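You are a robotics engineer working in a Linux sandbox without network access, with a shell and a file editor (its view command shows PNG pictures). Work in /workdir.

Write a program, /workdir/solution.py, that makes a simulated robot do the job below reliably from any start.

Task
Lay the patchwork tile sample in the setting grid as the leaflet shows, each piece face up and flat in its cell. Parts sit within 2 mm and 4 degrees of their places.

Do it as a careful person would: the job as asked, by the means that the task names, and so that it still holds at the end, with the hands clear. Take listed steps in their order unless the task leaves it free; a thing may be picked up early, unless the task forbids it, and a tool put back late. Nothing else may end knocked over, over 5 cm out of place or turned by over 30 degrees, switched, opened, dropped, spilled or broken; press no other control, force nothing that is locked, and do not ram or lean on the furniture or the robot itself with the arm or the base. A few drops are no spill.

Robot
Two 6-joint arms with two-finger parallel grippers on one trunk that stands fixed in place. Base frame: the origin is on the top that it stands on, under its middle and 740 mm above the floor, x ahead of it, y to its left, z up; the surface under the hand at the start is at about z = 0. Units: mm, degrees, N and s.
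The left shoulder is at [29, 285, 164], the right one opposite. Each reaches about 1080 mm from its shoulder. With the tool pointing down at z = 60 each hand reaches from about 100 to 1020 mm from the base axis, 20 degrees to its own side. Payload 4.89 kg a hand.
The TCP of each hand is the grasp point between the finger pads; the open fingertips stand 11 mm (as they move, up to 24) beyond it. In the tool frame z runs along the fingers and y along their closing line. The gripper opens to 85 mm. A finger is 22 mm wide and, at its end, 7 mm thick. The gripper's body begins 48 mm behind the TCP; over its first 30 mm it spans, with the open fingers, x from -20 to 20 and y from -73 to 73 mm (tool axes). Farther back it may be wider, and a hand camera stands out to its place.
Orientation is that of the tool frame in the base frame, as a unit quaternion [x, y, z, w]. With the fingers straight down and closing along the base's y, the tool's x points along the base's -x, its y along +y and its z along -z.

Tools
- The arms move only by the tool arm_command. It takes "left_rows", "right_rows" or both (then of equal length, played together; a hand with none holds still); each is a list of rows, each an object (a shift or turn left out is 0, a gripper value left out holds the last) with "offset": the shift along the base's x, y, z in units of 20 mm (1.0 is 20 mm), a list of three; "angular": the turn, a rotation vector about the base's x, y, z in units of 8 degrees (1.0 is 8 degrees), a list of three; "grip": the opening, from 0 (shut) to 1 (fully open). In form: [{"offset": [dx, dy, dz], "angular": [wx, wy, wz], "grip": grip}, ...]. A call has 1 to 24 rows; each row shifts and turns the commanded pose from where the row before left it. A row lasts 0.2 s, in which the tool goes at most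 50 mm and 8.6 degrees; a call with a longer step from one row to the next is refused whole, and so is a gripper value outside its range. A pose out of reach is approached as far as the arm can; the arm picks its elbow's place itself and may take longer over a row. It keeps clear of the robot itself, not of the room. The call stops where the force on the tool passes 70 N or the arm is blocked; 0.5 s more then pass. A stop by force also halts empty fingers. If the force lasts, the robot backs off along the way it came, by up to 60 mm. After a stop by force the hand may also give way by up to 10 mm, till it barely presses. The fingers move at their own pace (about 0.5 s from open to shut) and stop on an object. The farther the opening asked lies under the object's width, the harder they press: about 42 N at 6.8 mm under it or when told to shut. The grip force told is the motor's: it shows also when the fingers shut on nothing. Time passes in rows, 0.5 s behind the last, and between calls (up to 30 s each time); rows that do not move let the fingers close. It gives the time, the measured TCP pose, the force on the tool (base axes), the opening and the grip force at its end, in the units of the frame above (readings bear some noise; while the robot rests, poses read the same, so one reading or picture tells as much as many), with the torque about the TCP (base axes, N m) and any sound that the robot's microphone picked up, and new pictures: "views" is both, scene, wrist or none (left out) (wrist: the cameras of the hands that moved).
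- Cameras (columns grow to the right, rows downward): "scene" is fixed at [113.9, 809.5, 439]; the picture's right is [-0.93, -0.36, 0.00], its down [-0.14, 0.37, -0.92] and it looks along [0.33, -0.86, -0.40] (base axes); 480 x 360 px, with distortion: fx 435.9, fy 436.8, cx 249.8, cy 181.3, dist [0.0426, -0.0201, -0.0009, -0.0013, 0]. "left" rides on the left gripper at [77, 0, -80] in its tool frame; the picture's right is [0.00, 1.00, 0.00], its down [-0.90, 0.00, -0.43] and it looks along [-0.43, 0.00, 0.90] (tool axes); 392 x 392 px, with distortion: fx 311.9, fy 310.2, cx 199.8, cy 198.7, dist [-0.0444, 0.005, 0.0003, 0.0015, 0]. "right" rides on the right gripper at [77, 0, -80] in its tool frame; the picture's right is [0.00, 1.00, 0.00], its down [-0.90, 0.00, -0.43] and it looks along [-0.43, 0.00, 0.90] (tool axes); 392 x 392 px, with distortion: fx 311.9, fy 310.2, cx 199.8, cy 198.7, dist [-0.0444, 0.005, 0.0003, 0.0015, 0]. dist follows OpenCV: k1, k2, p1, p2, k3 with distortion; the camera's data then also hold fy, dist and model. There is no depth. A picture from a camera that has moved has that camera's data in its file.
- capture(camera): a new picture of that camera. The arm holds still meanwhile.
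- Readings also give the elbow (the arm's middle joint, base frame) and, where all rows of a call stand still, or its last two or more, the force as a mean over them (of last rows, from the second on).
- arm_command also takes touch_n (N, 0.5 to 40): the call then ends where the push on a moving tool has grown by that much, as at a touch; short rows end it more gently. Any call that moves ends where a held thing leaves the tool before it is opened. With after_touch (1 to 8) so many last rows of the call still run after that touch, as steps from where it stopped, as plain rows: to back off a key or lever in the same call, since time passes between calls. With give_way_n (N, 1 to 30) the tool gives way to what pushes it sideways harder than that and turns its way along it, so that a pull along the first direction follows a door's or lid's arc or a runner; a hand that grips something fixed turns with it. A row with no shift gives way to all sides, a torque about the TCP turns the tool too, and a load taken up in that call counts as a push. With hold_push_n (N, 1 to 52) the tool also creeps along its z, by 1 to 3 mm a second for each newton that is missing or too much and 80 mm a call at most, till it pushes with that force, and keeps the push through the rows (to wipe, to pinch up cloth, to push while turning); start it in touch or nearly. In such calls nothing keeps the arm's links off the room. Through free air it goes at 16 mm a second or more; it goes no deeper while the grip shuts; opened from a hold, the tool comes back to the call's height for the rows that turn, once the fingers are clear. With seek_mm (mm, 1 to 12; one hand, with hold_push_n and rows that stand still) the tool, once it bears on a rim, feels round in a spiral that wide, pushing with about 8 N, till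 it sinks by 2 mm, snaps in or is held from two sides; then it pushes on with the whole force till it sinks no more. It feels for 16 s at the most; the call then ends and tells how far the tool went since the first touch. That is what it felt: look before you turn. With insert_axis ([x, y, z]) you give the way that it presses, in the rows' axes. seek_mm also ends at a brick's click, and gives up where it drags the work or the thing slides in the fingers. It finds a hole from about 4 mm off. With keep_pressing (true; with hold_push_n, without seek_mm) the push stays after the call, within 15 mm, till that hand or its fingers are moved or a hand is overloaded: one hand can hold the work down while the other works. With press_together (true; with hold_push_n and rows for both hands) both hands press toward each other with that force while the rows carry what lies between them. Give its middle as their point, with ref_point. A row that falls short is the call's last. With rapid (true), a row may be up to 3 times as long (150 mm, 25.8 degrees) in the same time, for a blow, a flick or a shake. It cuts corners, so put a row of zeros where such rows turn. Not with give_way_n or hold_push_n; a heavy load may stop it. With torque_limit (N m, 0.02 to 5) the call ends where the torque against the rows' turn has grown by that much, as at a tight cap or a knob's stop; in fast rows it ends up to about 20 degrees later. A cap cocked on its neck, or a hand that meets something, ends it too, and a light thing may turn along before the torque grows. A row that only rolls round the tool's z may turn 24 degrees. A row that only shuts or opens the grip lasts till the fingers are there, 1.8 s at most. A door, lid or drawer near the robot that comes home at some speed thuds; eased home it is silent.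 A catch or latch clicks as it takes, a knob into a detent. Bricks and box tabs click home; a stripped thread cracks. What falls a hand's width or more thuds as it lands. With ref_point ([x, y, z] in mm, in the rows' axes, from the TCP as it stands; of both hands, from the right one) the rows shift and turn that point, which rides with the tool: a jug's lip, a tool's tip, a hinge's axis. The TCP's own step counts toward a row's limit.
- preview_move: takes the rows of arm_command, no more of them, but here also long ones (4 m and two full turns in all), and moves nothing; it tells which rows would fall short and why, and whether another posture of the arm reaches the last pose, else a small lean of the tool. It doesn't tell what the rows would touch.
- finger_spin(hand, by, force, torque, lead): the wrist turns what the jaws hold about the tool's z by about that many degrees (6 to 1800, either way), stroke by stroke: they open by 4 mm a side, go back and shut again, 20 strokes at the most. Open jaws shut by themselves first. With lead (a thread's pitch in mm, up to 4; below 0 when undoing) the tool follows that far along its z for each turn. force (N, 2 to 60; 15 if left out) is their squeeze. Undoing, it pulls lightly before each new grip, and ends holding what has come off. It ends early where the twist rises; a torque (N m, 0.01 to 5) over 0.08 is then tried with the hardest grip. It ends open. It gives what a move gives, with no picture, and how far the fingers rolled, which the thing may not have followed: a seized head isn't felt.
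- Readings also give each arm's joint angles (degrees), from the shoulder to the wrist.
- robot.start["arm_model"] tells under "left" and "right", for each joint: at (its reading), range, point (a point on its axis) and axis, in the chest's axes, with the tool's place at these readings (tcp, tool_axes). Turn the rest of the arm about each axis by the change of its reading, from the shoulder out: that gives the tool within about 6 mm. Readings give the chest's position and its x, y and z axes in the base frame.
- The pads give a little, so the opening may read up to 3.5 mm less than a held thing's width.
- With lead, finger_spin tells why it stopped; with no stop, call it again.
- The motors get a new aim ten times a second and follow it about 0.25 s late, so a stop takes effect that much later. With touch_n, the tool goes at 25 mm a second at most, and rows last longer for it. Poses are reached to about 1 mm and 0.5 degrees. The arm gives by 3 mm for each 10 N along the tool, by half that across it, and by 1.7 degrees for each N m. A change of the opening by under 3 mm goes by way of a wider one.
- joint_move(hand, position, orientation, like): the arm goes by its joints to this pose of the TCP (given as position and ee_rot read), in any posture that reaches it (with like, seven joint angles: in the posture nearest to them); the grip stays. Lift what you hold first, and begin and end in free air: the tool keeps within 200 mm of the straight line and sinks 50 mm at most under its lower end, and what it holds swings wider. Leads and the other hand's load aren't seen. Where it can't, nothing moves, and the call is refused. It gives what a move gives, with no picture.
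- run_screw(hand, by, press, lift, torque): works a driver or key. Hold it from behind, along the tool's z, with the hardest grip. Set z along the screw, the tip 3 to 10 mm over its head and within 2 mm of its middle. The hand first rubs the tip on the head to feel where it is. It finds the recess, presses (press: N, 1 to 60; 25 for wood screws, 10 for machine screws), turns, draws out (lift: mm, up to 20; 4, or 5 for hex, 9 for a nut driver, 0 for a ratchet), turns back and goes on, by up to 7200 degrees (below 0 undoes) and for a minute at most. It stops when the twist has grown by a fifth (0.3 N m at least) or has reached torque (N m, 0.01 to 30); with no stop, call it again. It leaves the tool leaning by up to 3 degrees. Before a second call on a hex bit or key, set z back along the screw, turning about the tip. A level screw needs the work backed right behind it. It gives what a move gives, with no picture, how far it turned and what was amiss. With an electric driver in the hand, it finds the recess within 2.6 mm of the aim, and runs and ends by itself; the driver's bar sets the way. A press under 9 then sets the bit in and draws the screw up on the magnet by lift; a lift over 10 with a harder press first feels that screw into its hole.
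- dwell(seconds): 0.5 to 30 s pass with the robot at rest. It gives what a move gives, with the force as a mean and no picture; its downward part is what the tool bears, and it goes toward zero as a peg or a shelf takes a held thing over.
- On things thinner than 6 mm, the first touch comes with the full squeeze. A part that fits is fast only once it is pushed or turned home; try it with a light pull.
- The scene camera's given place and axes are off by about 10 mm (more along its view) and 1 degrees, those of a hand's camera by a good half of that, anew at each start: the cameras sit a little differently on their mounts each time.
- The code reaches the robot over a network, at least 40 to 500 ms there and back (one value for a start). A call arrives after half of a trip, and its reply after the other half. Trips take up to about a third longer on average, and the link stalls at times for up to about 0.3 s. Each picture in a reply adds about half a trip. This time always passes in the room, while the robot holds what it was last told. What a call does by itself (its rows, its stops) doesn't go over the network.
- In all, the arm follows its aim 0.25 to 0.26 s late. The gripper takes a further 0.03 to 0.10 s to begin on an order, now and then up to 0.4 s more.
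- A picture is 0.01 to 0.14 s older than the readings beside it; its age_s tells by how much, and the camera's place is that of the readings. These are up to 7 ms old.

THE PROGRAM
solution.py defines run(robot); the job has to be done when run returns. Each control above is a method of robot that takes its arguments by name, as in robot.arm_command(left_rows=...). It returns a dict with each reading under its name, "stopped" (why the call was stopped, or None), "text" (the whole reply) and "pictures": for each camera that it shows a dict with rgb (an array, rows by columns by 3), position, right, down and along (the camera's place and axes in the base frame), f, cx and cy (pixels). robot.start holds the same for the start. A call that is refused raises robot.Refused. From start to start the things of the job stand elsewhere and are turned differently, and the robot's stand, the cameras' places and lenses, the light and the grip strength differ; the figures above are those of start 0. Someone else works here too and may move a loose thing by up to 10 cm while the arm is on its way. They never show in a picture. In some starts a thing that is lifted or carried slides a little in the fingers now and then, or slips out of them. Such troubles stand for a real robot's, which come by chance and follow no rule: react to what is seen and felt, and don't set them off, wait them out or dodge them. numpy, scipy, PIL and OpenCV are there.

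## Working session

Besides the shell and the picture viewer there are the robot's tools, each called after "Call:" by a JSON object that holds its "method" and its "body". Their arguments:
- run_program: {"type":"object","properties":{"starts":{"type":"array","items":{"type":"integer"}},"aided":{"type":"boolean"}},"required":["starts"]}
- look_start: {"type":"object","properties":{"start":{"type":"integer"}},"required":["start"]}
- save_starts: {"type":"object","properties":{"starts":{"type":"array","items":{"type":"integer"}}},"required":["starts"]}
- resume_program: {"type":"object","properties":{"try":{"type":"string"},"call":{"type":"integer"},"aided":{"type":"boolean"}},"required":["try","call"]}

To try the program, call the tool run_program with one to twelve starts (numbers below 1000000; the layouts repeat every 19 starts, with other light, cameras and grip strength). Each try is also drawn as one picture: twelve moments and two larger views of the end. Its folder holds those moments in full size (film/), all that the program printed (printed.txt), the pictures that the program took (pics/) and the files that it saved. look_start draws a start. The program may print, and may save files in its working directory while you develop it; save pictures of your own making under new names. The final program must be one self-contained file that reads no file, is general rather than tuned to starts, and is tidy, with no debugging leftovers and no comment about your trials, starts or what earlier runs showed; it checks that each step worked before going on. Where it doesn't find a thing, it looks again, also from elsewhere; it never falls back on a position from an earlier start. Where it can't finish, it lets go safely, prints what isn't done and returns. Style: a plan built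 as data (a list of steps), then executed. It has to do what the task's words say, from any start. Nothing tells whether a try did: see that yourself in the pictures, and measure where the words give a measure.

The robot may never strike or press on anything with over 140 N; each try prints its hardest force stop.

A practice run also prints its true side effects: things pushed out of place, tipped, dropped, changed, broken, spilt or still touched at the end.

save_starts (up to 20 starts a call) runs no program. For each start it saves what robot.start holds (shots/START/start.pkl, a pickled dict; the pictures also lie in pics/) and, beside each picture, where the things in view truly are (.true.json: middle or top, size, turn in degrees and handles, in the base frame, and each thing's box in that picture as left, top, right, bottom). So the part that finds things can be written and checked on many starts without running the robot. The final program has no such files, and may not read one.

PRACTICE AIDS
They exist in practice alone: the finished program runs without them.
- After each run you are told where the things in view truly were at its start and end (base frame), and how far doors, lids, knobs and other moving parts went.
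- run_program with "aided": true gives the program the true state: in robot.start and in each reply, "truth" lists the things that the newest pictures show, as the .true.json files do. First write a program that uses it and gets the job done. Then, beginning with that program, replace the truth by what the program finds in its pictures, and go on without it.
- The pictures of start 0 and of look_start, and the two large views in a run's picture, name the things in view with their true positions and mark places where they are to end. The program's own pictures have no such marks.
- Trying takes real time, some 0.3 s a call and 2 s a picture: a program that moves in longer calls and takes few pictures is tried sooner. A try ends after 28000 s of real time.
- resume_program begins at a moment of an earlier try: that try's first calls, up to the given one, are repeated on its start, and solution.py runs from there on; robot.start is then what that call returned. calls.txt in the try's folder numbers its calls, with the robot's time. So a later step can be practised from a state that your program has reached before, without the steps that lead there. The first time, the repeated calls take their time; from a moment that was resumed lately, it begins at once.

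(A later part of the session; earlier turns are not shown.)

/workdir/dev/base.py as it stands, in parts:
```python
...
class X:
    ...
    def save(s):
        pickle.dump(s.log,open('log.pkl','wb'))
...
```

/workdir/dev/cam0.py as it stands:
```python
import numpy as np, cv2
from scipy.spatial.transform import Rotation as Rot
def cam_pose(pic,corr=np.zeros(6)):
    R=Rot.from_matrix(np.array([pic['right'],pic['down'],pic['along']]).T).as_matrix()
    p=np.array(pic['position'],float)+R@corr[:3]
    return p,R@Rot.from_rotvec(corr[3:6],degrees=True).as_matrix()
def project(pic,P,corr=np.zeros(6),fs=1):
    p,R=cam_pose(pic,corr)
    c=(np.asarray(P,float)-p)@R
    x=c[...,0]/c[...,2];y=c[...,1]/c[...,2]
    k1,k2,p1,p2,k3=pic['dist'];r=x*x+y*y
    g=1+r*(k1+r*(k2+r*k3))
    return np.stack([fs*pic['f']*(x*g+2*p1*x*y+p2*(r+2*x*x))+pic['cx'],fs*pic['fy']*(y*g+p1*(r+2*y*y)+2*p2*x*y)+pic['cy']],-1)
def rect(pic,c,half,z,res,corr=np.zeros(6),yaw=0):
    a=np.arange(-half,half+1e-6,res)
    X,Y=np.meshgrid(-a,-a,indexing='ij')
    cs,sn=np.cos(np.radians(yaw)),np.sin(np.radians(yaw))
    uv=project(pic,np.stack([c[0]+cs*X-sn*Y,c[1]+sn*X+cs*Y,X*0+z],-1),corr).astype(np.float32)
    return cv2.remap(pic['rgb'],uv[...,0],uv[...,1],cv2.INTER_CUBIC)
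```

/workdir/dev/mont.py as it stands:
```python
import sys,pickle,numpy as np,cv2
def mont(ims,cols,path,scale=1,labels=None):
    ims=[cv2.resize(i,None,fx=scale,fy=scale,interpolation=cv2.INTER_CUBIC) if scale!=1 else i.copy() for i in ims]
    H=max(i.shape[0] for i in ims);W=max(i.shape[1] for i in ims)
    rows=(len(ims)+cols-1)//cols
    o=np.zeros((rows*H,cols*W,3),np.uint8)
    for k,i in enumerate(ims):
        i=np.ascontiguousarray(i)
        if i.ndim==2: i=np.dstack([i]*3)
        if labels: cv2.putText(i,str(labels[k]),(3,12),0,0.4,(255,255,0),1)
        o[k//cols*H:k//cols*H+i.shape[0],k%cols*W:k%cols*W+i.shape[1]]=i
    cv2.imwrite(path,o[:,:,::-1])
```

View /workdir/tmp/a.png

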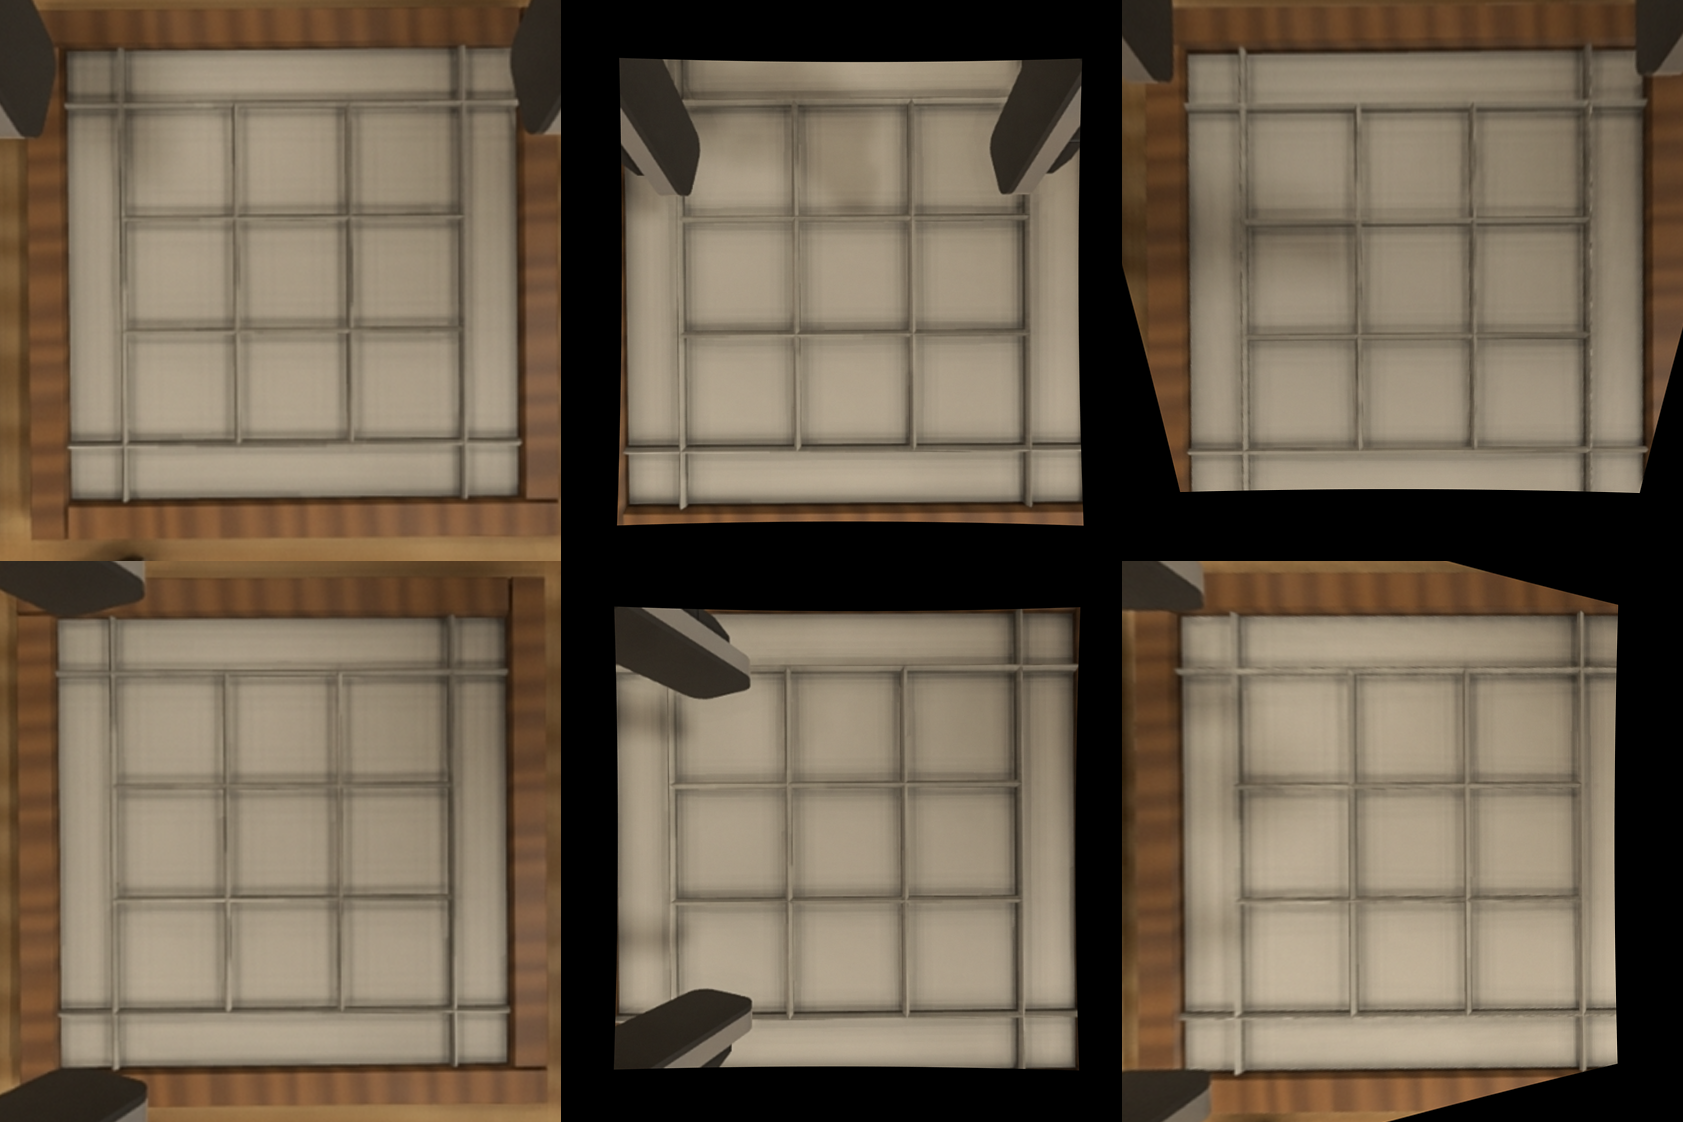

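View /workdir/tmp/b.png

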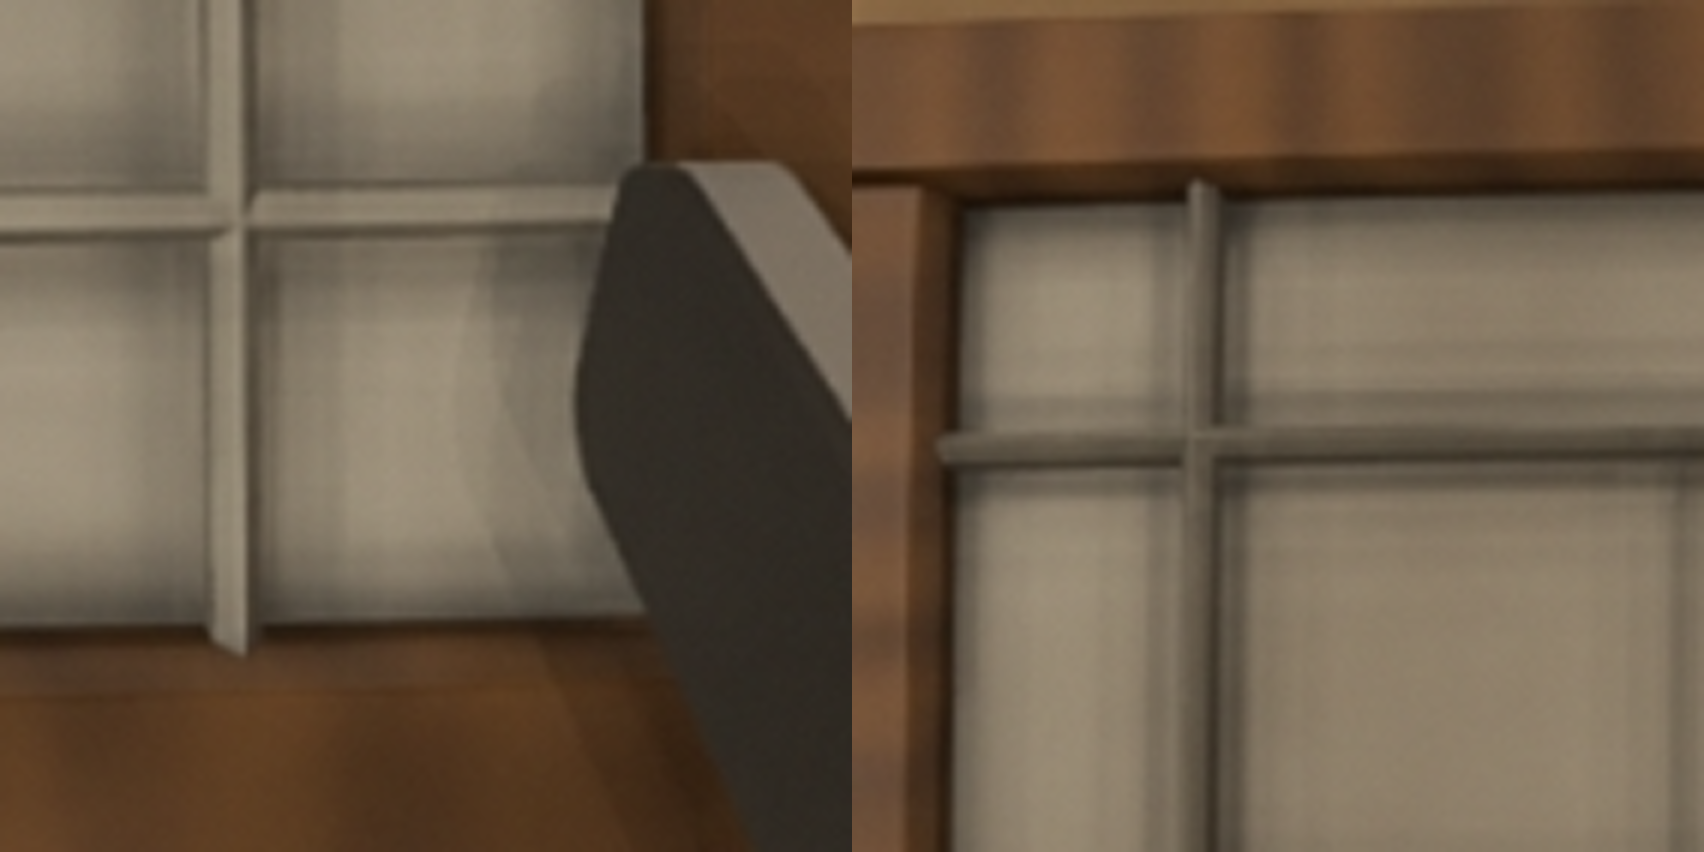

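```bash
cd /workdir; cat > dev/ba0.py <<'EOF'
import sys;sys.path.insert(0,'dev')
from mont import *
from cam0 import *
from scipy.optimize import least_squares
from scipy.ndimage import map_coordinates, gaussian_filter
L=pickle.load(open('runs/005_start0/log.pkl','rb'))
G=[l['pic'] for l in L if l['tag']=='grid']
L=pickle.load(open('runs/003_start0/log.pkl','rb'))
G+=[l['pic'] for l in L if l['tag']=='grid']
def pts(g,half,bias=0):
    t=np.linspace(-105,105,71); t=t[np.abs(np.abs(t)-85)>5]
    P=[];N=[]
    for k in range(4):
        a=np.radians(g[2]+90*k); n=np.array([np.cos(a),np.sin(a),0]); u=np.array([-n[1],n[0],0])
        P.append(np.array([g[0],g[1],18.])+half*n+t[:,None]*u); N.append(np.tile(n,(len(t),1)))
    return np.vstack(P),np.vstack(N)
def measure(pic,corr,g,half,rng):
    P,N=pts(g,half)
    uv=project(pic,P,corr); T=np.cross(N,[0,0,1.]); t=project(pic,P+T,corr)-uv; t/=np.linalg.norm(t,axis=1)[:,None]
    n=np.stack([-t[:,1],t[:,0]],1); n*=np.sign(((project(pic,P+N,corr)-uv)*n).sum(1))[:,None]
    s=np.arange(-rng,rng+.01,.25)
    im=gaussian_filter(pic['rgb'][...,2].astype(float),.6)
    q=uv[:,None]+s[None,:,None]*n[:,None]
    pr=map_coordinates(im,[q[...,1],q[...,0]],order=3)
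    d=-np.gradient(pr,axis=1)*4
    i=d[:,1:-1].argmax(1)+1; r=np.arange(len(i))
    a,b,c=d[r,i-1],d[r,i],d[r,i+1]
    off=s[i]+.25*.5*(a-c)/(a-2*b+c-1e-9)
    ok=(q.min((1,2))>2)&(q.max((1,2))<389)&(b>8)&~((uv[:,1]>270)&(np.abs(uv[:,0]-200)>105))&(np.abs(off)<rng)
    return ok,uv+off[:,None]*n,n
x=np.array([0,0,0,0,0,0,350,0,0,113,0,1.,0,0])
for rng in (14,8,3,3):
    M=[measure(p,x[:6],x[6:9],x[9],rng) for p in G]
    def res(x,split=False):
        P,N=pts(x[6:9],x[9])
        r=[((project(dict(p,cx=p['cx']+x[12],cy=p['cy']+x[13]),P[ok],x[:6],x[11])-m[ok])*n[ok]).sum(1)+x[10] for p,(ok,m,n) in zip(G,M)]
        return r if split else np.concatenate(r+[x[:3]/50,x[3:6]/5,[(x[11]-1)*W,x[12]*W/300,x[13]*W/300]])
    W=1e5
    o=least_squares(res,x,loss='soft_l1',f_scale=.3,x_scale='jac'); x=o.x
    print(np.round(x,3),np.median(np.abs(o.fun)))
print([ (len(r),round(np.median(np.abs(r)),2)) for r in res(x,True) if len(r)])
print(np.sqrt(np.diag(np.linalg.inv(o.jac.T@o.jac)))*.2)
np.save('tmp/corr0.npy',x)
W=1;o=least_squares(res,x,loss='soft_l1',f_scale=.3,x_scale='jac');print(np.round(o.x,3),np.median(np.abs(o.fun)))
ims=[rect(G[i],x[6:8],140,22,.25,x[:6],x[8]) for i in (0,1,4,5,12,13)]
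for im in ims:
    g=im.astype(float).mean(2)
    print('row',end=' ')
    for pr in (g[470:650].mean(0),g[:,470:650].mean(1)):
        pr=pr-gaussian_filter(pr,8); 
        for c in (-85,-28,28,85):
            i=int((c+140)*4); w=pr[i-8:i+9]; print(round((i-8+w.argmax())/4-140,1),end=' ')
    print()
mont([np.mean([rect(G[i],x[6:8],140,z,.33,x[:6],x[8]) for i in (0,1,2,4,5,6,12,13,14)],0).astype(np.uint8) for z in (20,23)],2,'tmp/a.png')
EOF
python3 dev/ba0.py
```

```text
[ 3.70000e-02 -2.45500e+00  1.41900e+01  3.17000e-01  1.88000e-01
  2.05000e-01  3.48748e+02 -5.35200e+00  2.12000e-01  1.07291e+02
  2.71000e-01  1.00000e+00  0.00000e+00 -0.00000e+00] 0.17638838029874562
[ 1.0600e-01 -2.2640e+00  1.4321e+01  3.5400e-01  1.6700e-01  2.3400e-01
  3.4880e+02 -5.3370e+00  2.0600e-01  1.0728e+02  2.2000e-01  1.0000e+00
  0.0000e+00 -0.0000e+00] 0.17834788465145449
[ 1.50000e-02 -2.36200e+00  1.48550e+01  3.36000e-01  1.87000e-01
  2.17000e-01  3.48802e+02 -5.34400e+00  2.25000e-01  1.06879e+02
  4.25000e-01  1.00000e+00  0.00000e+00 -0.00000e+00] 0.17985873896021562
[ 2.50000e-02 -2.35200e+00  1.48060e+01  3.38000e-01  1.85000e-01
  2.15000e-01  3.48801e+02 -5.34700e+00  2.26000e-01  1.06919e+02
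  4.02000e-01  1.00000e+00  0.00000e+00 -0.00000e+00] 0.17864408743964177
[(220, np.float64(0.38)), (81, np.float64(0.12)), (161, np.float64(0.33)), (15, np.float64(0.45)), (216, np.float64(0.16)), (6, np.float64(0.67)), (161, np.float64(0.21)), (41, np.float64(0.5)), (236, np.float64(0.21)), (234, np.float64(0.1)), (234, np.float64(0.17)), (231, np.float64(0.16)), (214, np.float64(0.15)), (103, np.float64(0.38)), (164, np.float64(0.1)), (43, np.float64(0.2)), (229, np.float64(0.22)), (196, np.float64(0.15)), (57, np.float64(0.1))]
[3.48605539e-02 3.41274031e-02 5.11082620e-02 7.27251715e-03
 6.63607405e-03 1.31847491e-02 6.13358780e-03 6.51352382e-03
 1.27712652e-02 4.44274124e-02 3.21014236e-02 2.00143242e-06
 6.00043353e-04 6.00315222e-04]
[ 2.27000e-01 -2.18800e+00  1.63560e+01  4.34000e-01  1.90000e-01
  1.90000e-01  3.48827e+02 -5.39600e+00  2.49000e-01  1.06622e+02
  1.42800e+00  9.89000e-01  2.91000e-01 -4.54000e-01] 0.16700477290273796
row -83.0 -29.5 29.0 83.0 -83.5 -29.5 28.5 83.0 
row -85.5 -26.5 27.2 86.8 -86.2 -26.2 27.5 83.0 
row -83.0 -26.0 29.2 83.0 -83.0 -29.2 27.5 83.0 
row -85.0 -26.0 28.0 83.0 -85.5 -26.8 28.5 83.0 
row -83.0 -26.5 27.0 83.0 -83.0 -26.0 29.0 86.2 
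row -86.0 -29.2 27.0 85.2 -85.5 -26.2 27.5 85.5 
```

View /workdir/tmp/a.png

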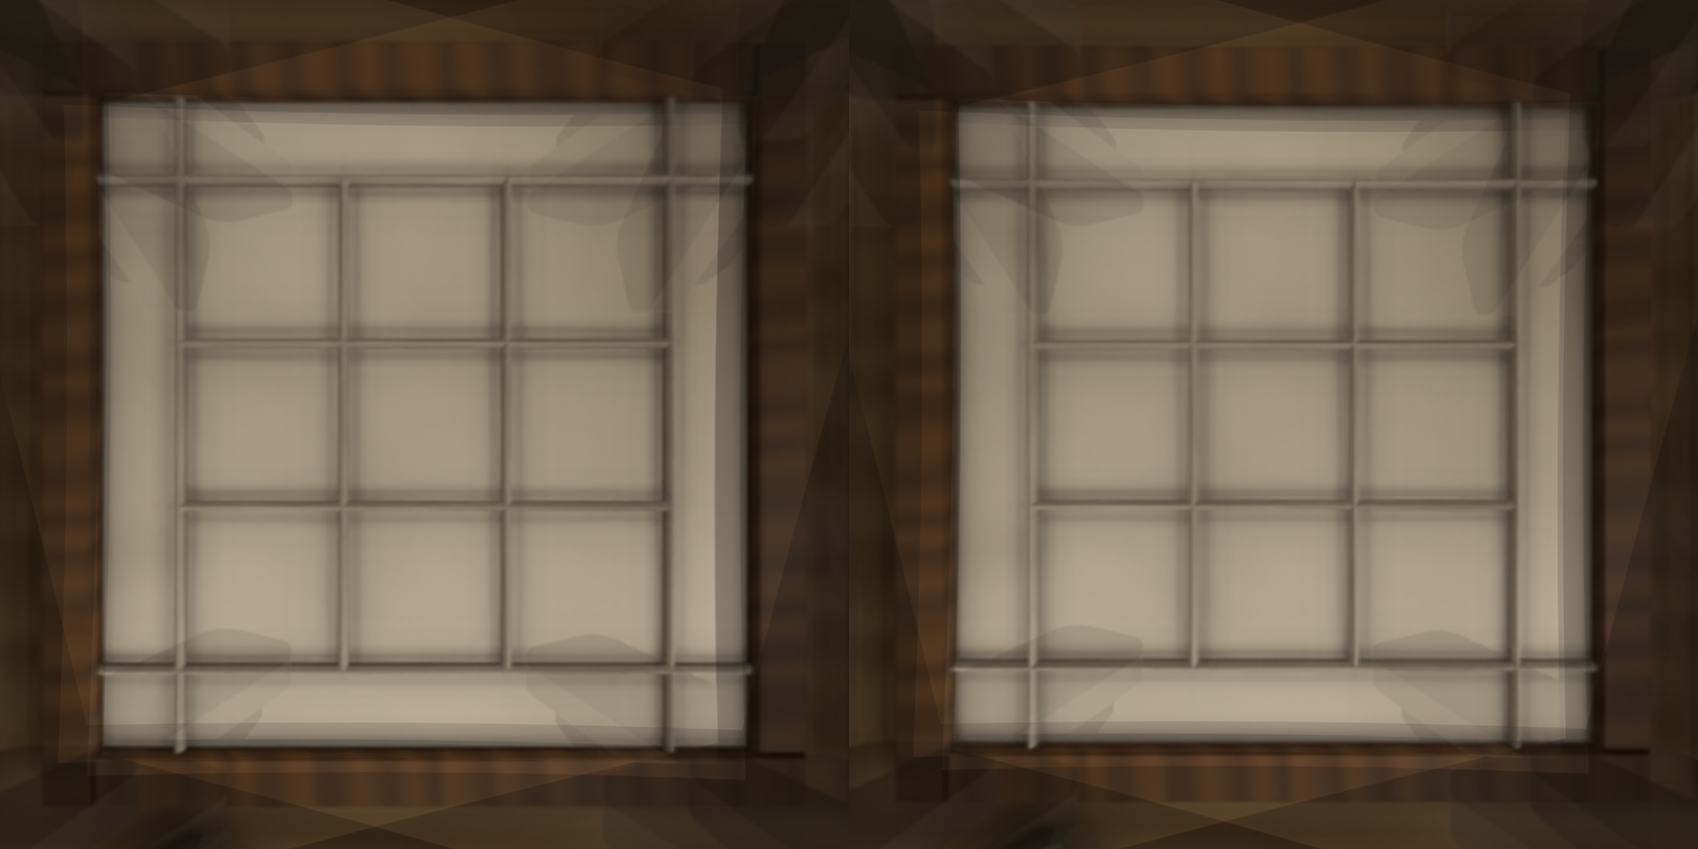

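```bash
cd /workdir; cat > dev/p1_base.py <<'EOF'
import cv2
import numpy as np
from scipy.optimize import least_squares
from scipy.spatial.transform import Rotation

# ---------------------------------------------------------------- geometry
TOOL_DOWN = np.diag([-1.0, 1.0, -1.0])
CAMERA_IN_TOOL = np.array([77.0, 0.0, -80.0])
CAMERA_SLANT = 25.5
GRID_FLOOR = 18.0
GRID_INNER = 107.5
UP = np.array([0.0, 0.0, 1.0])


def turn_z(yaw):
    c, s = np.cos(np.radians(yaw)), np.sin(np.radians(yaw))
    return np.array([[c, -s, 0.0], [s, c, 0.0], [0.0, 0.0, 1.0]])


def tool_axes(yaw, lean=0.0):
    """Tool frame, fingers down, turned by yaw; a lean above 0 points the fingers back, under the camera."""
    return turn_z(yaw) @ Rotation.from_euler('y', lean, degrees=True).as_matrix() @ TOOL_DOWN


def wrap(angle, period=360.0):
    return (angle + period / 2) % period - period / 2


def sample(image, uv):
    flat = np.asarray(uv, np.float32).reshape(-1, 2)
    count = len(flat)
    flat = np.resize(flat, (-(-count // 1024), 1024, 2))
    out = cv2.remap(image, flat, None, cv2.INTER_LINEAR, borderMode=cv2.BORDER_CONSTANT)
    return out.reshape((-1,) + image.shape[2:])[:count].reshape(uv.shape[:-1] + image.shape[2:])


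class View:
    def __init__(self, picture, mount, opening=85.0):
        self.picture, self.mount, self.opening = picture, mount, opening
        self.rgb = np.asarray(picture['rgb'], np.float32)
        self.given_axes = Rotation.from_matrix(
            np.array([picture['right'], picture['down'], picture['along']]).T).as_matrix()
        self.given_place = np.array(picture['position'], float)
        self.log = np.log(self.rgb + 12.0)
        self.valid = np.zeros(self.rgb.shape[:2], np.float32)
        self.valid[2:-2, 2:-2] = 1
        self.valid[268:, :88] = 0
        self.valid[268:, -88:] = 0

    def pose(self, mount=None):
        mount = self.mount if mount is None else mount
        return (self.given_place + self.given_axes @ mount[:3],
                self.given_axes @ Rotation.from_rotvec(mount[3:], degrees=True).as_matrix())

    def project(self, points, mount=None):
        place, axes = self.pose(mount)
        local = (points - place) @ axes
        depth = np.maximum(local[..., 2], 1.0)
        x, y = np.clip(local[..., 0] / depth, -1.5, 1.5), np.clip(local[..., 1] / depth, -1.5, 1.5)
        p = self.picture
        k1, k2, p1, p2, k3 = p.get('dist', np.zeros(5))
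        r = x * x + y * y
        gain = 1 + r * (k1 + r * (k2 + r * k3))
        return np.stack([p['f'] * (x * gain + 2 * p1 * x * y + p2 * (r + 2 * x * x)) + p['cx'],
                         p.get('fy', p['f']) * (y * gain + p1 * (r + 2 * y * y) + 2 * p2 * x * y) + p['cy']], -1)

    def plane(self, centre, yaw, half, step):
        """Pixels of a level square around centre: rows run along its x, columns along its y."""
        ticks = np.arange(-half, half + step / 2, step)
        a, b = np.meshgrid(ticks, ticks, indexing='ij')
        points = np.stack([a, b, 0 * a], -1) @ turn_z(yaw).T + centre
        return points, self.project(points)

    def footprint(self, z):
        place, axes = self.pose()
        ray = axes[:, 2]
        return place + ray * (z - place[2]) / ray[2], (place[2] - z) / -ray[2]


def find_outlines(view, size, z, step, turn_step, count):
    """Best places (score, x, y, yaw) for a level rectangle at height z."""
    centre, distance = view.footprint(z)
    half = step * round(distance * 0.9 / step)
    smooth = cv2.GaussianBlur(view.log, (0, 0), max(0.6, 0.5 * step * view.picture['f'] / distance))
    found = []
    for yaw in np.arange(0, 90, turn_step):
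        points, uv = view.plane(centre, yaw, half, step)
        image, seen = sample(smooth, uv), sample(view.valid, uv) > 0.99
        seen = cv2.erode(seen.astype(np.uint8), np.ones((3, 3)))
        edge = [cv2.Sobel(image, cv2.CV_32F, axis, 1 - axis, scale=1 / 8) for axis in (0, 1)]
        edge = [np.sqrt((e * e).sum(2)) for e in edge]
        edge = [np.sqrt(np.maximum(edge[k] - 0.5 * edge[1 - k], 0)) * seen for k in (0, 1)]
        for quarter in ((0,) if size[0] == size[1] else (0, 1)):
            span = np.array(size[::-1] if quarter else size) / step
            sides = []
            for axis in (0, 1):
                run = int(span[1 - axis] / 2) * 2 - 1
                line = cv2.blur(edge[axis], (1, run) if axis else (run, 1))
                for sign in (-1, 1):
                    shift = np.float32([[1, 0, sign * span[1] / 2 * axis], [0, 1, sign * span[0] / 2 * (1 - axis)]])
                    sides.append(cv2.warpAffine(line, shift, line.shape[::-1]))
            score = (np.mean(sides, 0) + np.min(sides, 0)) / 2
            peak = (score == cv2.dilate(score, np.ones((5, 5)))) & (score > 0.05)
            found += [(s, p[0], p[1], yaw + 90 * quarter) for s, p in zip(score[peak], points[peak])]
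    found.sort(reverse=True)
    best = []
    for f in found[:4000]:
        if len(best) < count and all(np.hypot(f[1] - b[1], f[2] - b[2]) > 0.5 * min(size) for b in best):
            best.append(f)
    return best


class Arm:
    def __init__(self, robot, name):
        self.robot, self.name = robot, name
        self.mount = np.zeros(6)
        self.note(robot.start)
        self.aim, self.yaw, self.lean = self.place.copy(), 0.0, 0.0
        self.aim_axes = self.axes.copy()

    def note(self, reply):
        self.reply = reply
        self.place = np.array(reply[self.name + '_position'], float)
        self.axes = Rotation.from_quat(reply[self.name + '_ee_rot']).as_matrix()
        self.opening = reply[self.name + '_grip_width']

    def go(self, place, yaw, lean=0.0, pace=45.0, opening=None, **options):
        place = np.array(place, float)
        count = int(max(1, np.ceil(np.linalg.norm(place - self.aim) / pace),
                        np.ceil(np.hypot(yaw - self.yaw, lean - self.lean) / 8.0)))
        rows, last = [], self.aim_axes
        for k in range(1, count + 1):
            axes = tool_axes(self.yaw + (yaw - self.yaw) * k / count, self.lean + (lean - self.lean) * k / count)
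            rows.append({'offset': ((place - self.aim) / count / 20).tolist(),
                         'angular': (Rotation.from_matrix(axes @ last.T).as_rotvec(degrees=True) / 8).tolist()})
            if opening is not None:
                rows[-1]['grip'] = opening / 85
            last = axes
        for k in range(0, count, 24):
            self.note(self.robot.arm_command(**{self.name + '_rows': rows[k:k + 24]}, **options))
            if self.reply['stopped']:
                break
        self.aim, self.aim_axes, self.yaw, self.lean = place, last, yaw, lean
        miss = np.linalg.norm(self.place - place)
        if miss > 4 or self.reply['stopped']:
            print(self.name, 'MISS', place, self.place, self.reply['stopped'])
            self.aim, self.aim_axes = self.place.copy(), self.axes.copy()

    def look_from(self, camera, yaw, lean=CAMERA_SLANT):
        self.go(np.array(camera) - tool_axes(yaw, lean) @ CAMERA_IN_TOOL, yaw, lean)
        return self.look()

    def look(self):
        return View(self.robot.capture(camera=self.name)['pictures'][self.name], self.mount, self.opening)
EOF
cat > dev/collect1.py <<'EOF'
import pickle
def run(robot):
    log=[]; truth=list(robot.start.get('truth',[]))
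    cap=robot.capture
    def look(arm,tag):
        o=robot.capture(camera=arm.name)
        log.append(dict(tag=tag,cam=arm.name,pic=o['pictures'][arm.name],truth=o.get('truth'),opening=arm.opening,place=arm.place,axes=arm.axes))
        return View(o['pictures'][arm.name],arm.mount)
    def at(arm,c,yaw,lean,tag):
        arm.go(np.array(c,float)-tool_axes(yaw,lean)@CAMERA_IN_TOOL,yaw,lean)
        return look(arm,tag)
    L,R=Arm(robot,'left'),Arm(robot,'right')
    for a in (L,R): a.go([min(a.place[0],400),a.place[1],max(a.place[2],330)],0)
    R.go([400,-450,330],0)
    v=[at(L,[300,60,460],0,25.5,'first')]
    c=find_outlines(v[0],(215,215),18,2.5,3,1)
    print(c)
    if not c or c[0][0]<.35:
        v=at(L,[300,-120,460],0,25.5,'first'); c=find_outlines(v,(215,215),18,2.5,3,1); print(c)
    _,gx,gy,gyaw=c[0]
    for arm,other,s in ((L,R,1),(R,L,-1)):
        other.go([400,-s*max(450,400-s*gy),280],0)
        for yaw,lean,back,z in ((0,25.5,0,290),(-s*110,15,35,260),(0,0,90,230),(s*70,20,20,260)):
            c=np.array([gx,gy,z])-turn_z(yaw)@[back+20,0,0]
            at(arm,c,yaw,lean,'cal')
        at(arm,[gx-130,gy+s*120,420],0,25.5,'survey')
        at(arm,[gx-30,gy+s*300,440],0,25.5,'survey')
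        at(arm,[gx+100,gy+s*350,400],0,10,'survey')
        if s<0:
            arm.go([380,gy-200,300],0)
            at(arm,[gx+20,gy-150,250],0,-25,'leaflet')
            at(arm,[gx-100,gy-150,400],0,-55,'room')
            arm.go([380,gy-200,300],0)
    pickle.dump(log,open('log.pkl','wb'))
EOF
cat dev/p1_base.py dev/collect1.py > solution.py; python3 -c "
import sys,pickle,time;sys.path.insert(0,'dev')
from p1_base import *
L=pickle.load(open('runs/003_start0/log.pkl','rb'))
for l in L:
  if l['tag'] in ('grid','tray'):
    t=time.time();print(np.round(find_outlines(View(l['pic'],np.zeros(6)),(215,215),18,2.5,3,2),2).tolist(),time.time()-t)
"
```

```text
[[0.34, 351.99, -7.92, 87.0], [0.22, 282.26, -92.8, 0.0]] 0.5089094638824463
[[0.29, 338.84, -20.08, 0.0], [0.1, 221.34, -20.08, 0.0]] 0.21239495277404785
[[0.09, 427.24, -2.25, 0.0], [0.07, 276.88, 5.34, 84.0]] 0.10935854911804199
[[0.25, 292.92, 213.67, 0.0], [0.22, 342.04, 315.73, 6.0]] 0.3846890926361084
[[0.11, 325.62, 257.71, 0.0], [0.08, 190.62, 257.71, 0.0]] 0.11177253723144531
[[0.08, 300.75, 411.15, 27.0], [0.07, 242.6, 202.02, 33.0]] 0.07865309715270996
```

```bash
cd /workdir; cat >> dev/p1_base.py <<'EOF'


def find_grid(view):
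    """Rough place (score, x, y, yaw) of the grey floor within its brown frame."""
    centre, distance = view.footprint(GRID_FLOOR)
    step, best = 2.5, (0.0, 0.0, 0.0, 0.0)
    greyness = 2 * view.log[..., 2] - view.log[..., 0] - 0.5 * view.log[..., 1]
    for yaw in np.arange(-45, 45, 2.0):
        points, uv = view.plane(centre, yaw, step * round(distance * 0.7 / step), step)
        image, seen = sample(greyness, uv), (sample(view.valid, uv) > 0.99).astype(np.float32)
        sides = []
        for axis in (0, 1):
            rise = np.roll(image, -2, axis) - np.roll(image, 2, axis)
            rise = np.clip(rise, -0.8, 0.8) * np.roll(seen, -2, axis) * np.roll(seen, 2, axis)
            line = cv2.blur(rise, (1, 81) if axis else (81, 1))
            sides += [sign * np.roll(line, sign * round(GRID_INNER / step), axis) for sign in (-1, 1)]
        score = cv2.GaussianBlur((np.mean(sides, 0) + np.min(sides, 0)) / 2, (0, 0), 1)
        k = np.unravel_index(score.argmax(), score.shape)
        best = max(best, (score[k], points[k][0], points[k][1], yaw))
    return best
EOF
python3 -c "
import sys,pickle,time;sys.path.insert(0,'dev')
from p1_base import *
L=pickle.load(open('runs/003_start0/log.pkl','rb'))
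for l in L:
    t=time.time();print(l['tag'],np.round(find_grid(View(l['pic'],np.zeros(6))),2).tolist(),time.time()-t)
"
python3 - <<'EOF'
s=open('/workdir/dev/collect1.py').read()
s=s.replace("c=find_outlines(v[0],(215,215),18,2.5,3,1)","c=[find_grid(v[0])]").replace("c=find_outlines(v,(215,215),18,2.5,3,1)","c=[find_grid(v)]").replace("<.35","<.45")
open('/workdir/dev/collect1.py','w').write(s)
EOF
cat dev/p1_base.py dev/collect1.py > solution.py
```

```text
a [0.18, 615.62, 77.61, 1.0] 0.5574440956115723
leaf [0.14, 885.46, 164.32, -11.0] 0.7585585117340088
leaf [0.14, 906.27, -4.06, -5.0] 0.34785914421081543
leaf [0.15, 681.96, -53.13, -17.0] 0.7553679943084717
leaf [0.14, 900.3, 160.82, 5.0] 0.3535194396972656
leaf [0.19, 682.63, -176.74, -21.0] 0.7640507221221924
leaf [0.11, 769.78, 108.52, -27.0] 0.35494279861450195
leaf [0.13, 678.4, -129.9, -13.0] 0.756195068359375
leaf [0.12, 588.08, -110.16, -13.0] 0.34523773193359375
grid [0.3, 354.3, -8.22, -5.0] 0.31210780143737793
grid [0.17, 352.59, -10.62, -7.0] 0.1562051773071289
grid [0.14, 364.78, 0.85, 3.0] 0.10802459716796875
tray [0.09, 318.33, 403.17, 1.0] 0.24052095413208008
tray [0.06, 224.38, 311.99, 19.0] 0.08841848373413086
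tray [0.11, 309.23, 405.9, 21.0] 0.06797933578491211
```

Call:
{"method": "run_program", "body": {"starts": [0,7], "aided": true}}

```text
start 0: the program crashed; ended at 7 s after 6 calls; force stops 0; side effects: none; picture: runs/008_start0/film.png
truly, at the start (base frame, mm): star tile middle [350.0, 285.0, 13.0], turned -92.0 degrees; flower tile middle [148.0, 196.0, 7.0], turned -132.0 degrees; diamond tile middle [431.0, 247.0, 13.0], turned 49.0 degrees; diamond tile middle [350.0, 203.0, 13.0], turned -92.0 degrees; scroll tile middle [265.0, 307.0, 13.0], turned -151.0 degrees; wheel tile middle [268.0, 203.0, 13.0], turned -88.0 degrees; flower tile middle [172.0, 84.0, 7.0], turned -153.0 degrees; wheel tile middle [621.0, 331.0, 7.0], turned -84.0 degrees; star tile middle [350.0, 367.0, 13.0], turned -88.0 degrees; border strip middle [382.0, -199.0, 13.0], turned -90.0 degrees; corner piece middle [212.0, -433.0, 7.0], turned -32.0 degrees; border strip middle [382.0, -256.0, 13.0], turned -90.0 degrees; corner piece middle [393.0, -431.0, 7.0], turned 175.0 degrees; border strip middle [382.0, -313.0, 13.0], turned -90.0 degrees; corner piece middle [156.0, -109.0, 7.0], turned -1.0 degrees; border strip middle [382.0, -370.0, 13.0], turned -90.0 degrees
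truly, at the end (base frame, mm): star tile middle [350.0, 285.0, 13.0], turned -92.0 degrees; flower tile middle [148.0, 196.0, 7.0], turned -132.0 degrees; diamond tile middle [431.0, 247.0, 13.0], turned 49.0 degrees; diamond tile middle [350.0, 203.0, 13.0], turned -92.0 degrees; scroll tile middle [265.0, 307.0, 13.0], turned -151.0 degrees; wheel tile middle [268.0, 203.0, 13.0], turned -88.0 degrees; flower tile middle [172.0, 84.0, 7.0], turned -153.0 degrees; wheel tile middle [621.0, 331.0, 7.0], turned -84.0 degrees; star tile middle [350.0, 367.0, 13.0], turned -88.0 degrees; border strip middle [382.0, -199.0, 13.0], turned -90.0 degrees; corner piece middle [212.0, -433.0, 7.0], turned -32.0 degrees; border strip middle [382.0, -256.0, 13.0], turned -90.0 degrees; corner piece middle [393.0, -431.0, 7.0], turned 175.0 degrees; border strip middle [382.0, -313.0, 13.0], turned -90.0 degrees; corner piece middle [156.0, -109.0, 7.0], turned -1.0 degrees; border strip middle [382.0, -370.0, 13.0], turned -90.0 degrees
left MISS [335.05817915  60.         354.6438228 ] [350.  104.1 338.1] stopped in row 4 (left hand): the arm was blocked (forearm on something outside); the commanded pose is now the measured one
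[(np.float32(0.38706937), np.float64(354.2739020832966), np.float64(-10.102337126671117), np.float64(-3.0))]
Traceback (most recent call last):
  File "solution.py", line 193, in run
    v=at(L,[300,-120,460],0,25.5,'first'); c=[find_grid(v)]; print(c)
  File "solution.py", line 184, in at
    arm.go(np.array(c,float)-tool_axes(yaw,lean)@CAMERA_IN_TOOL,yaw,lean)
    ~~~~~~^^^^^^^^^^^^^^^^^^^^^^^^^^^^^^^^^^^^^^^^^^^^^^^^^^^^^^^^^^^^^^^
  File "solution.py", line 140, in go
    self.note(self.robot.arm_command(**{self.name + '_rows': rows[k:k + 24]}, **options))
              ~~~~~~~~~~~~~~~~~~~~~~^^^^^^^^^^^^^^^^^^^^^^^^^^^^^^^^^^^^^^^^^^^^^^^^^^^^
Refused: row 1 steps farther than a row can; nothing moved

start 7: the program crashed; ended at 9 s after 7 calls; force stops 0; side effects: none; picture: runs/008_start7/film.png
truly, at the start (base frame, mm): star tile middle [114.0, 122.0, 7.0], turned -17.0 degrees; flower tile middle [364.0, 65.0, 13.0], turned 99.0 degrees; diamond tile middle [445.0, 43.0, 13.0], turned 105.0 degrees; diamond tile middle [285.0, 38.0, 13.0], turned 177.0 degrees; scroll tile middle [432.0, 217.0, 13.0], turned -90.0 degrees; wheel tile middle [514.0, 189.0, 7.0], turned -86.0 degrees; flower tile middle [283.0, 115.0, 13.0], turned 153.0 degrees; wheel tile middle [432.0, 135.0, 13.0], turned -90.0 degrees; star tile middle [350.0, 217.0, 13.0], turned -88.0 degrees; border strip middle [382.0, -349.0, 13.0], turned -90.0 degrees; corner piece middle [169.0, -170.0, 7.0], turned 85.0 degrees; border strip middle [382.0, -406.0, 13.0], turned -90.0 degrees; corner piece middle [198.0, -390.0, 7.0], turned -89.0 degrees; border strip middle [382.0, -463.0, 13.0], turned -90.0 degrees; border strip middle [382.0, -520.0, 13.0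], turned -90.0 degrees; tile leaflet middle [637.0, -115.0, 133.0], turned -86.0 degrees
truly, at the end (base frame, mm): star tile middle [114.0, 122.0, 7.0], turned -17.0 degrees; flower tile middle [364.0, 65.0, 13.0], turned 99.0 degrees; diamond tile middle [445.0, 43.0, 13.0], turned 105.0 degrees; diamond tile middle [285.0, 38.0, 13.0], turned 177.0 degrees; scroll tile middle [432.0, 217.0, 13.0], turned -90.0 degrees; wheel tile middle [514.0, 189.0, 7.0], turned -86.0 degrees; flower tile middle [283.0, 115.0, 13.0], turned 153.0 degrees; wheel tile middle [432.0, 135.0, 13.0], turned -90.0 degrees; star tile middle [350.0, 217.0, 13.0], turned -88.0 degrees; border strip middle [382.0, -349.0, 13.0], turned -90.0 degrees; corner piece middle [169.0, -170.0, 7.0], turned 85.0 degrees; border strip middle [382.0, -406.0, 13.0], turned -90.0 degrees; border strip middle [382.0, -463.0, 13.0], turned -90.0 degrees; corner piece middle [266.0, -429.0, 13.0], turned -9.0 degrees; border strip middle [382.0, -520.0, 13.0], turned -90.0 degrees; border board middle [350.0, -435.0, 5.0], turned -90.0 degrees
left MISS [335.05817915  60.         354.6438228 ] [367.5   3.8 340.1] stopped in row 4 (left hand): the arm was blocked; the commanded pose is now the measured one
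[(np.float32(0.58187646), np.float64(352.87087893801197), np.float64(-144.38139388005897), np.float64(-1.0))]
Traceback (most recent call last):
  File "solution.py", line 199, in run
    at(arm,c,yaw,lean,'cal')
    ~~^^^^^^^^^^^^^^^^^^^^^^
  File "solution.py", line 184, in at
    arm.go(np.array(c,float)-tool_axes(yaw,lean)@CAMERA_IN_TOOL,yaw,lean)
    ~~~~~~^^^^^^^^^^^^^^^^^^^^^^^^^^^^^^^^^^^^^^^^^^^^^^^^^^^^^^^^^^^^^^^
  File "solution.py", line 140, in go
    self.note(self.robot.arm_command(**{self.name + '_rows': rows[k:k + 24]}, **options))
              ~~~~~~~~~~~~~~~~~~~~~~^^^^^^^^^^^^^^^^^^^^^^^^^^^^^^^^^^^^^^^^^^^^^^^^^^^^
Refused: row 1 steps farther than a row can; nothing moved
```

```bash
cd /workdir; python3 -c "
import sys,pickle,time;sys.path.insert(0,'dev')
from mont import *
ims=[pickle.load(open(f'shots/{s}/start.pkl','rb'))['pictures']['scene']['rgb'] for s in (2,4,12,16,17,18)]
mont(ims,3,'tmp/a.png',1.4,[2,4,12,16,17,18])
for s in range(19):
    d=pickle.load(open(f'shots/{s}/start.pkl','rb'))
    print(s,[ (d[h+'_position'],np.round(np.array(d['arm_model'][h]['point'][4])+[0,0,164]).tolist()) for h in ('left','right')])
"
```

```text
0 [([533.0, 174.7, 246.8], [464.0, 321.0, 489.0]), ([607.8, -404.1, 251.3], [483.0, -506.0, 493.0])]
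1 [([557.7, 302.4, 287.1], [454.0, 426.0, 529.0]), ([597.4, -198.2, 242.6], [519.0, -339.0, 485.0])]
2 [([626.7, 431.4, 304.2], [498.0, 529.0, 546.0]), ([530.7, -181.9, 322.1], [460.0, -327.0, 564.0])]
3 [([383.7, 60.9, 349.8], [366.0, 222.0, 592.0]), ([623.6, -347.8, 258.4], [510.0, -463.0, 501.0])]
4 [([512.3, 228.9, 327.9], [429.0, 367.0, 570.0]), ([681.5, -345.6, 264.6], [570.0, -462.0, 506.0])]
5 [([647.3, 395.6, 254.0], [525.0, 502.0, 496.0]), ([549.5, -113.2, 278.0], [495.0, -265.0, 520.0])]
6 [([491.7, 270.2, 288.5], [396.0, 401.0, 531.0]), ([612.6, -236.7, 317.8], [524.0, -372.0, 560.0])]
7 [([472.4, -47.3, 297.5], [467.0, 114.0, 540.0]), ([301.5, -774.2, 329.0], [152.0, -713.0, 571.0])]
8 [([668.6, 194.1, 251.5], [588.0, 334.0, 494.0]), ([542.0, -308.8, 305.2], [436.0, -431.0, 547.0])]
9 [([539.6, 320.7, 301.8], [431.0, 440.0, 544.0]), ([462.6, -107.0, 312.3], [419.0, -263.0, 554.0])]
10 [([561.1, 4.9, 308.9], [532.0, 164.0, 551.0]), ([309.3, -739.7, 329.7], [157.0, -686.0, 572.0])]
11 [([458.9, 387.3, 299.6], [330.0, 484.0, 542.0]), ([388.5, -1.2, 340.8], [386.0, -163.0, 583.0])]
12 [([535.4, 349.7, 347.5], [419.0, 462.0, 589.0]), ([540.1, -151.5, 324.0], [477.0, -300.0, 566.0])]
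13 [([474.4, -16.8, 253.6], [462.0, 144.0, 496.0]), ([314.0, -786.8, 258.1], [163.0, -729.0, 500.0])]
14 [([544.1, 360.8, 309.6], [426.0, 471.0, 552.0]), ([382.4, -66.7, 349.0], [363.0, -227.0, 591.0])]
15 [([549.7, 112.5, 260.1], [496.0, 265.0, 502.0]), ([527.4, -305.1, 293.2], [422.0, -428.0, 535.0])]
16 [([560.6, -21.9, 330.5], [537.0, 138.0, 572.0]), ([324.7, -726.0, 247.1], [170.0, -680.0, 489.0])]
17 [([499.0, 324.8, 308.5], [388.0, 442.0, 551.0]), ([586.1, -148.8, 325.6], [520.0, -296.0, 568.0])]
18 [([528.3, 189.3, 331.6], [455.0, 334.0, 574.0]), ([487.2, -277.8, 317.9], [390.0, -407.0, 560.0])]
```

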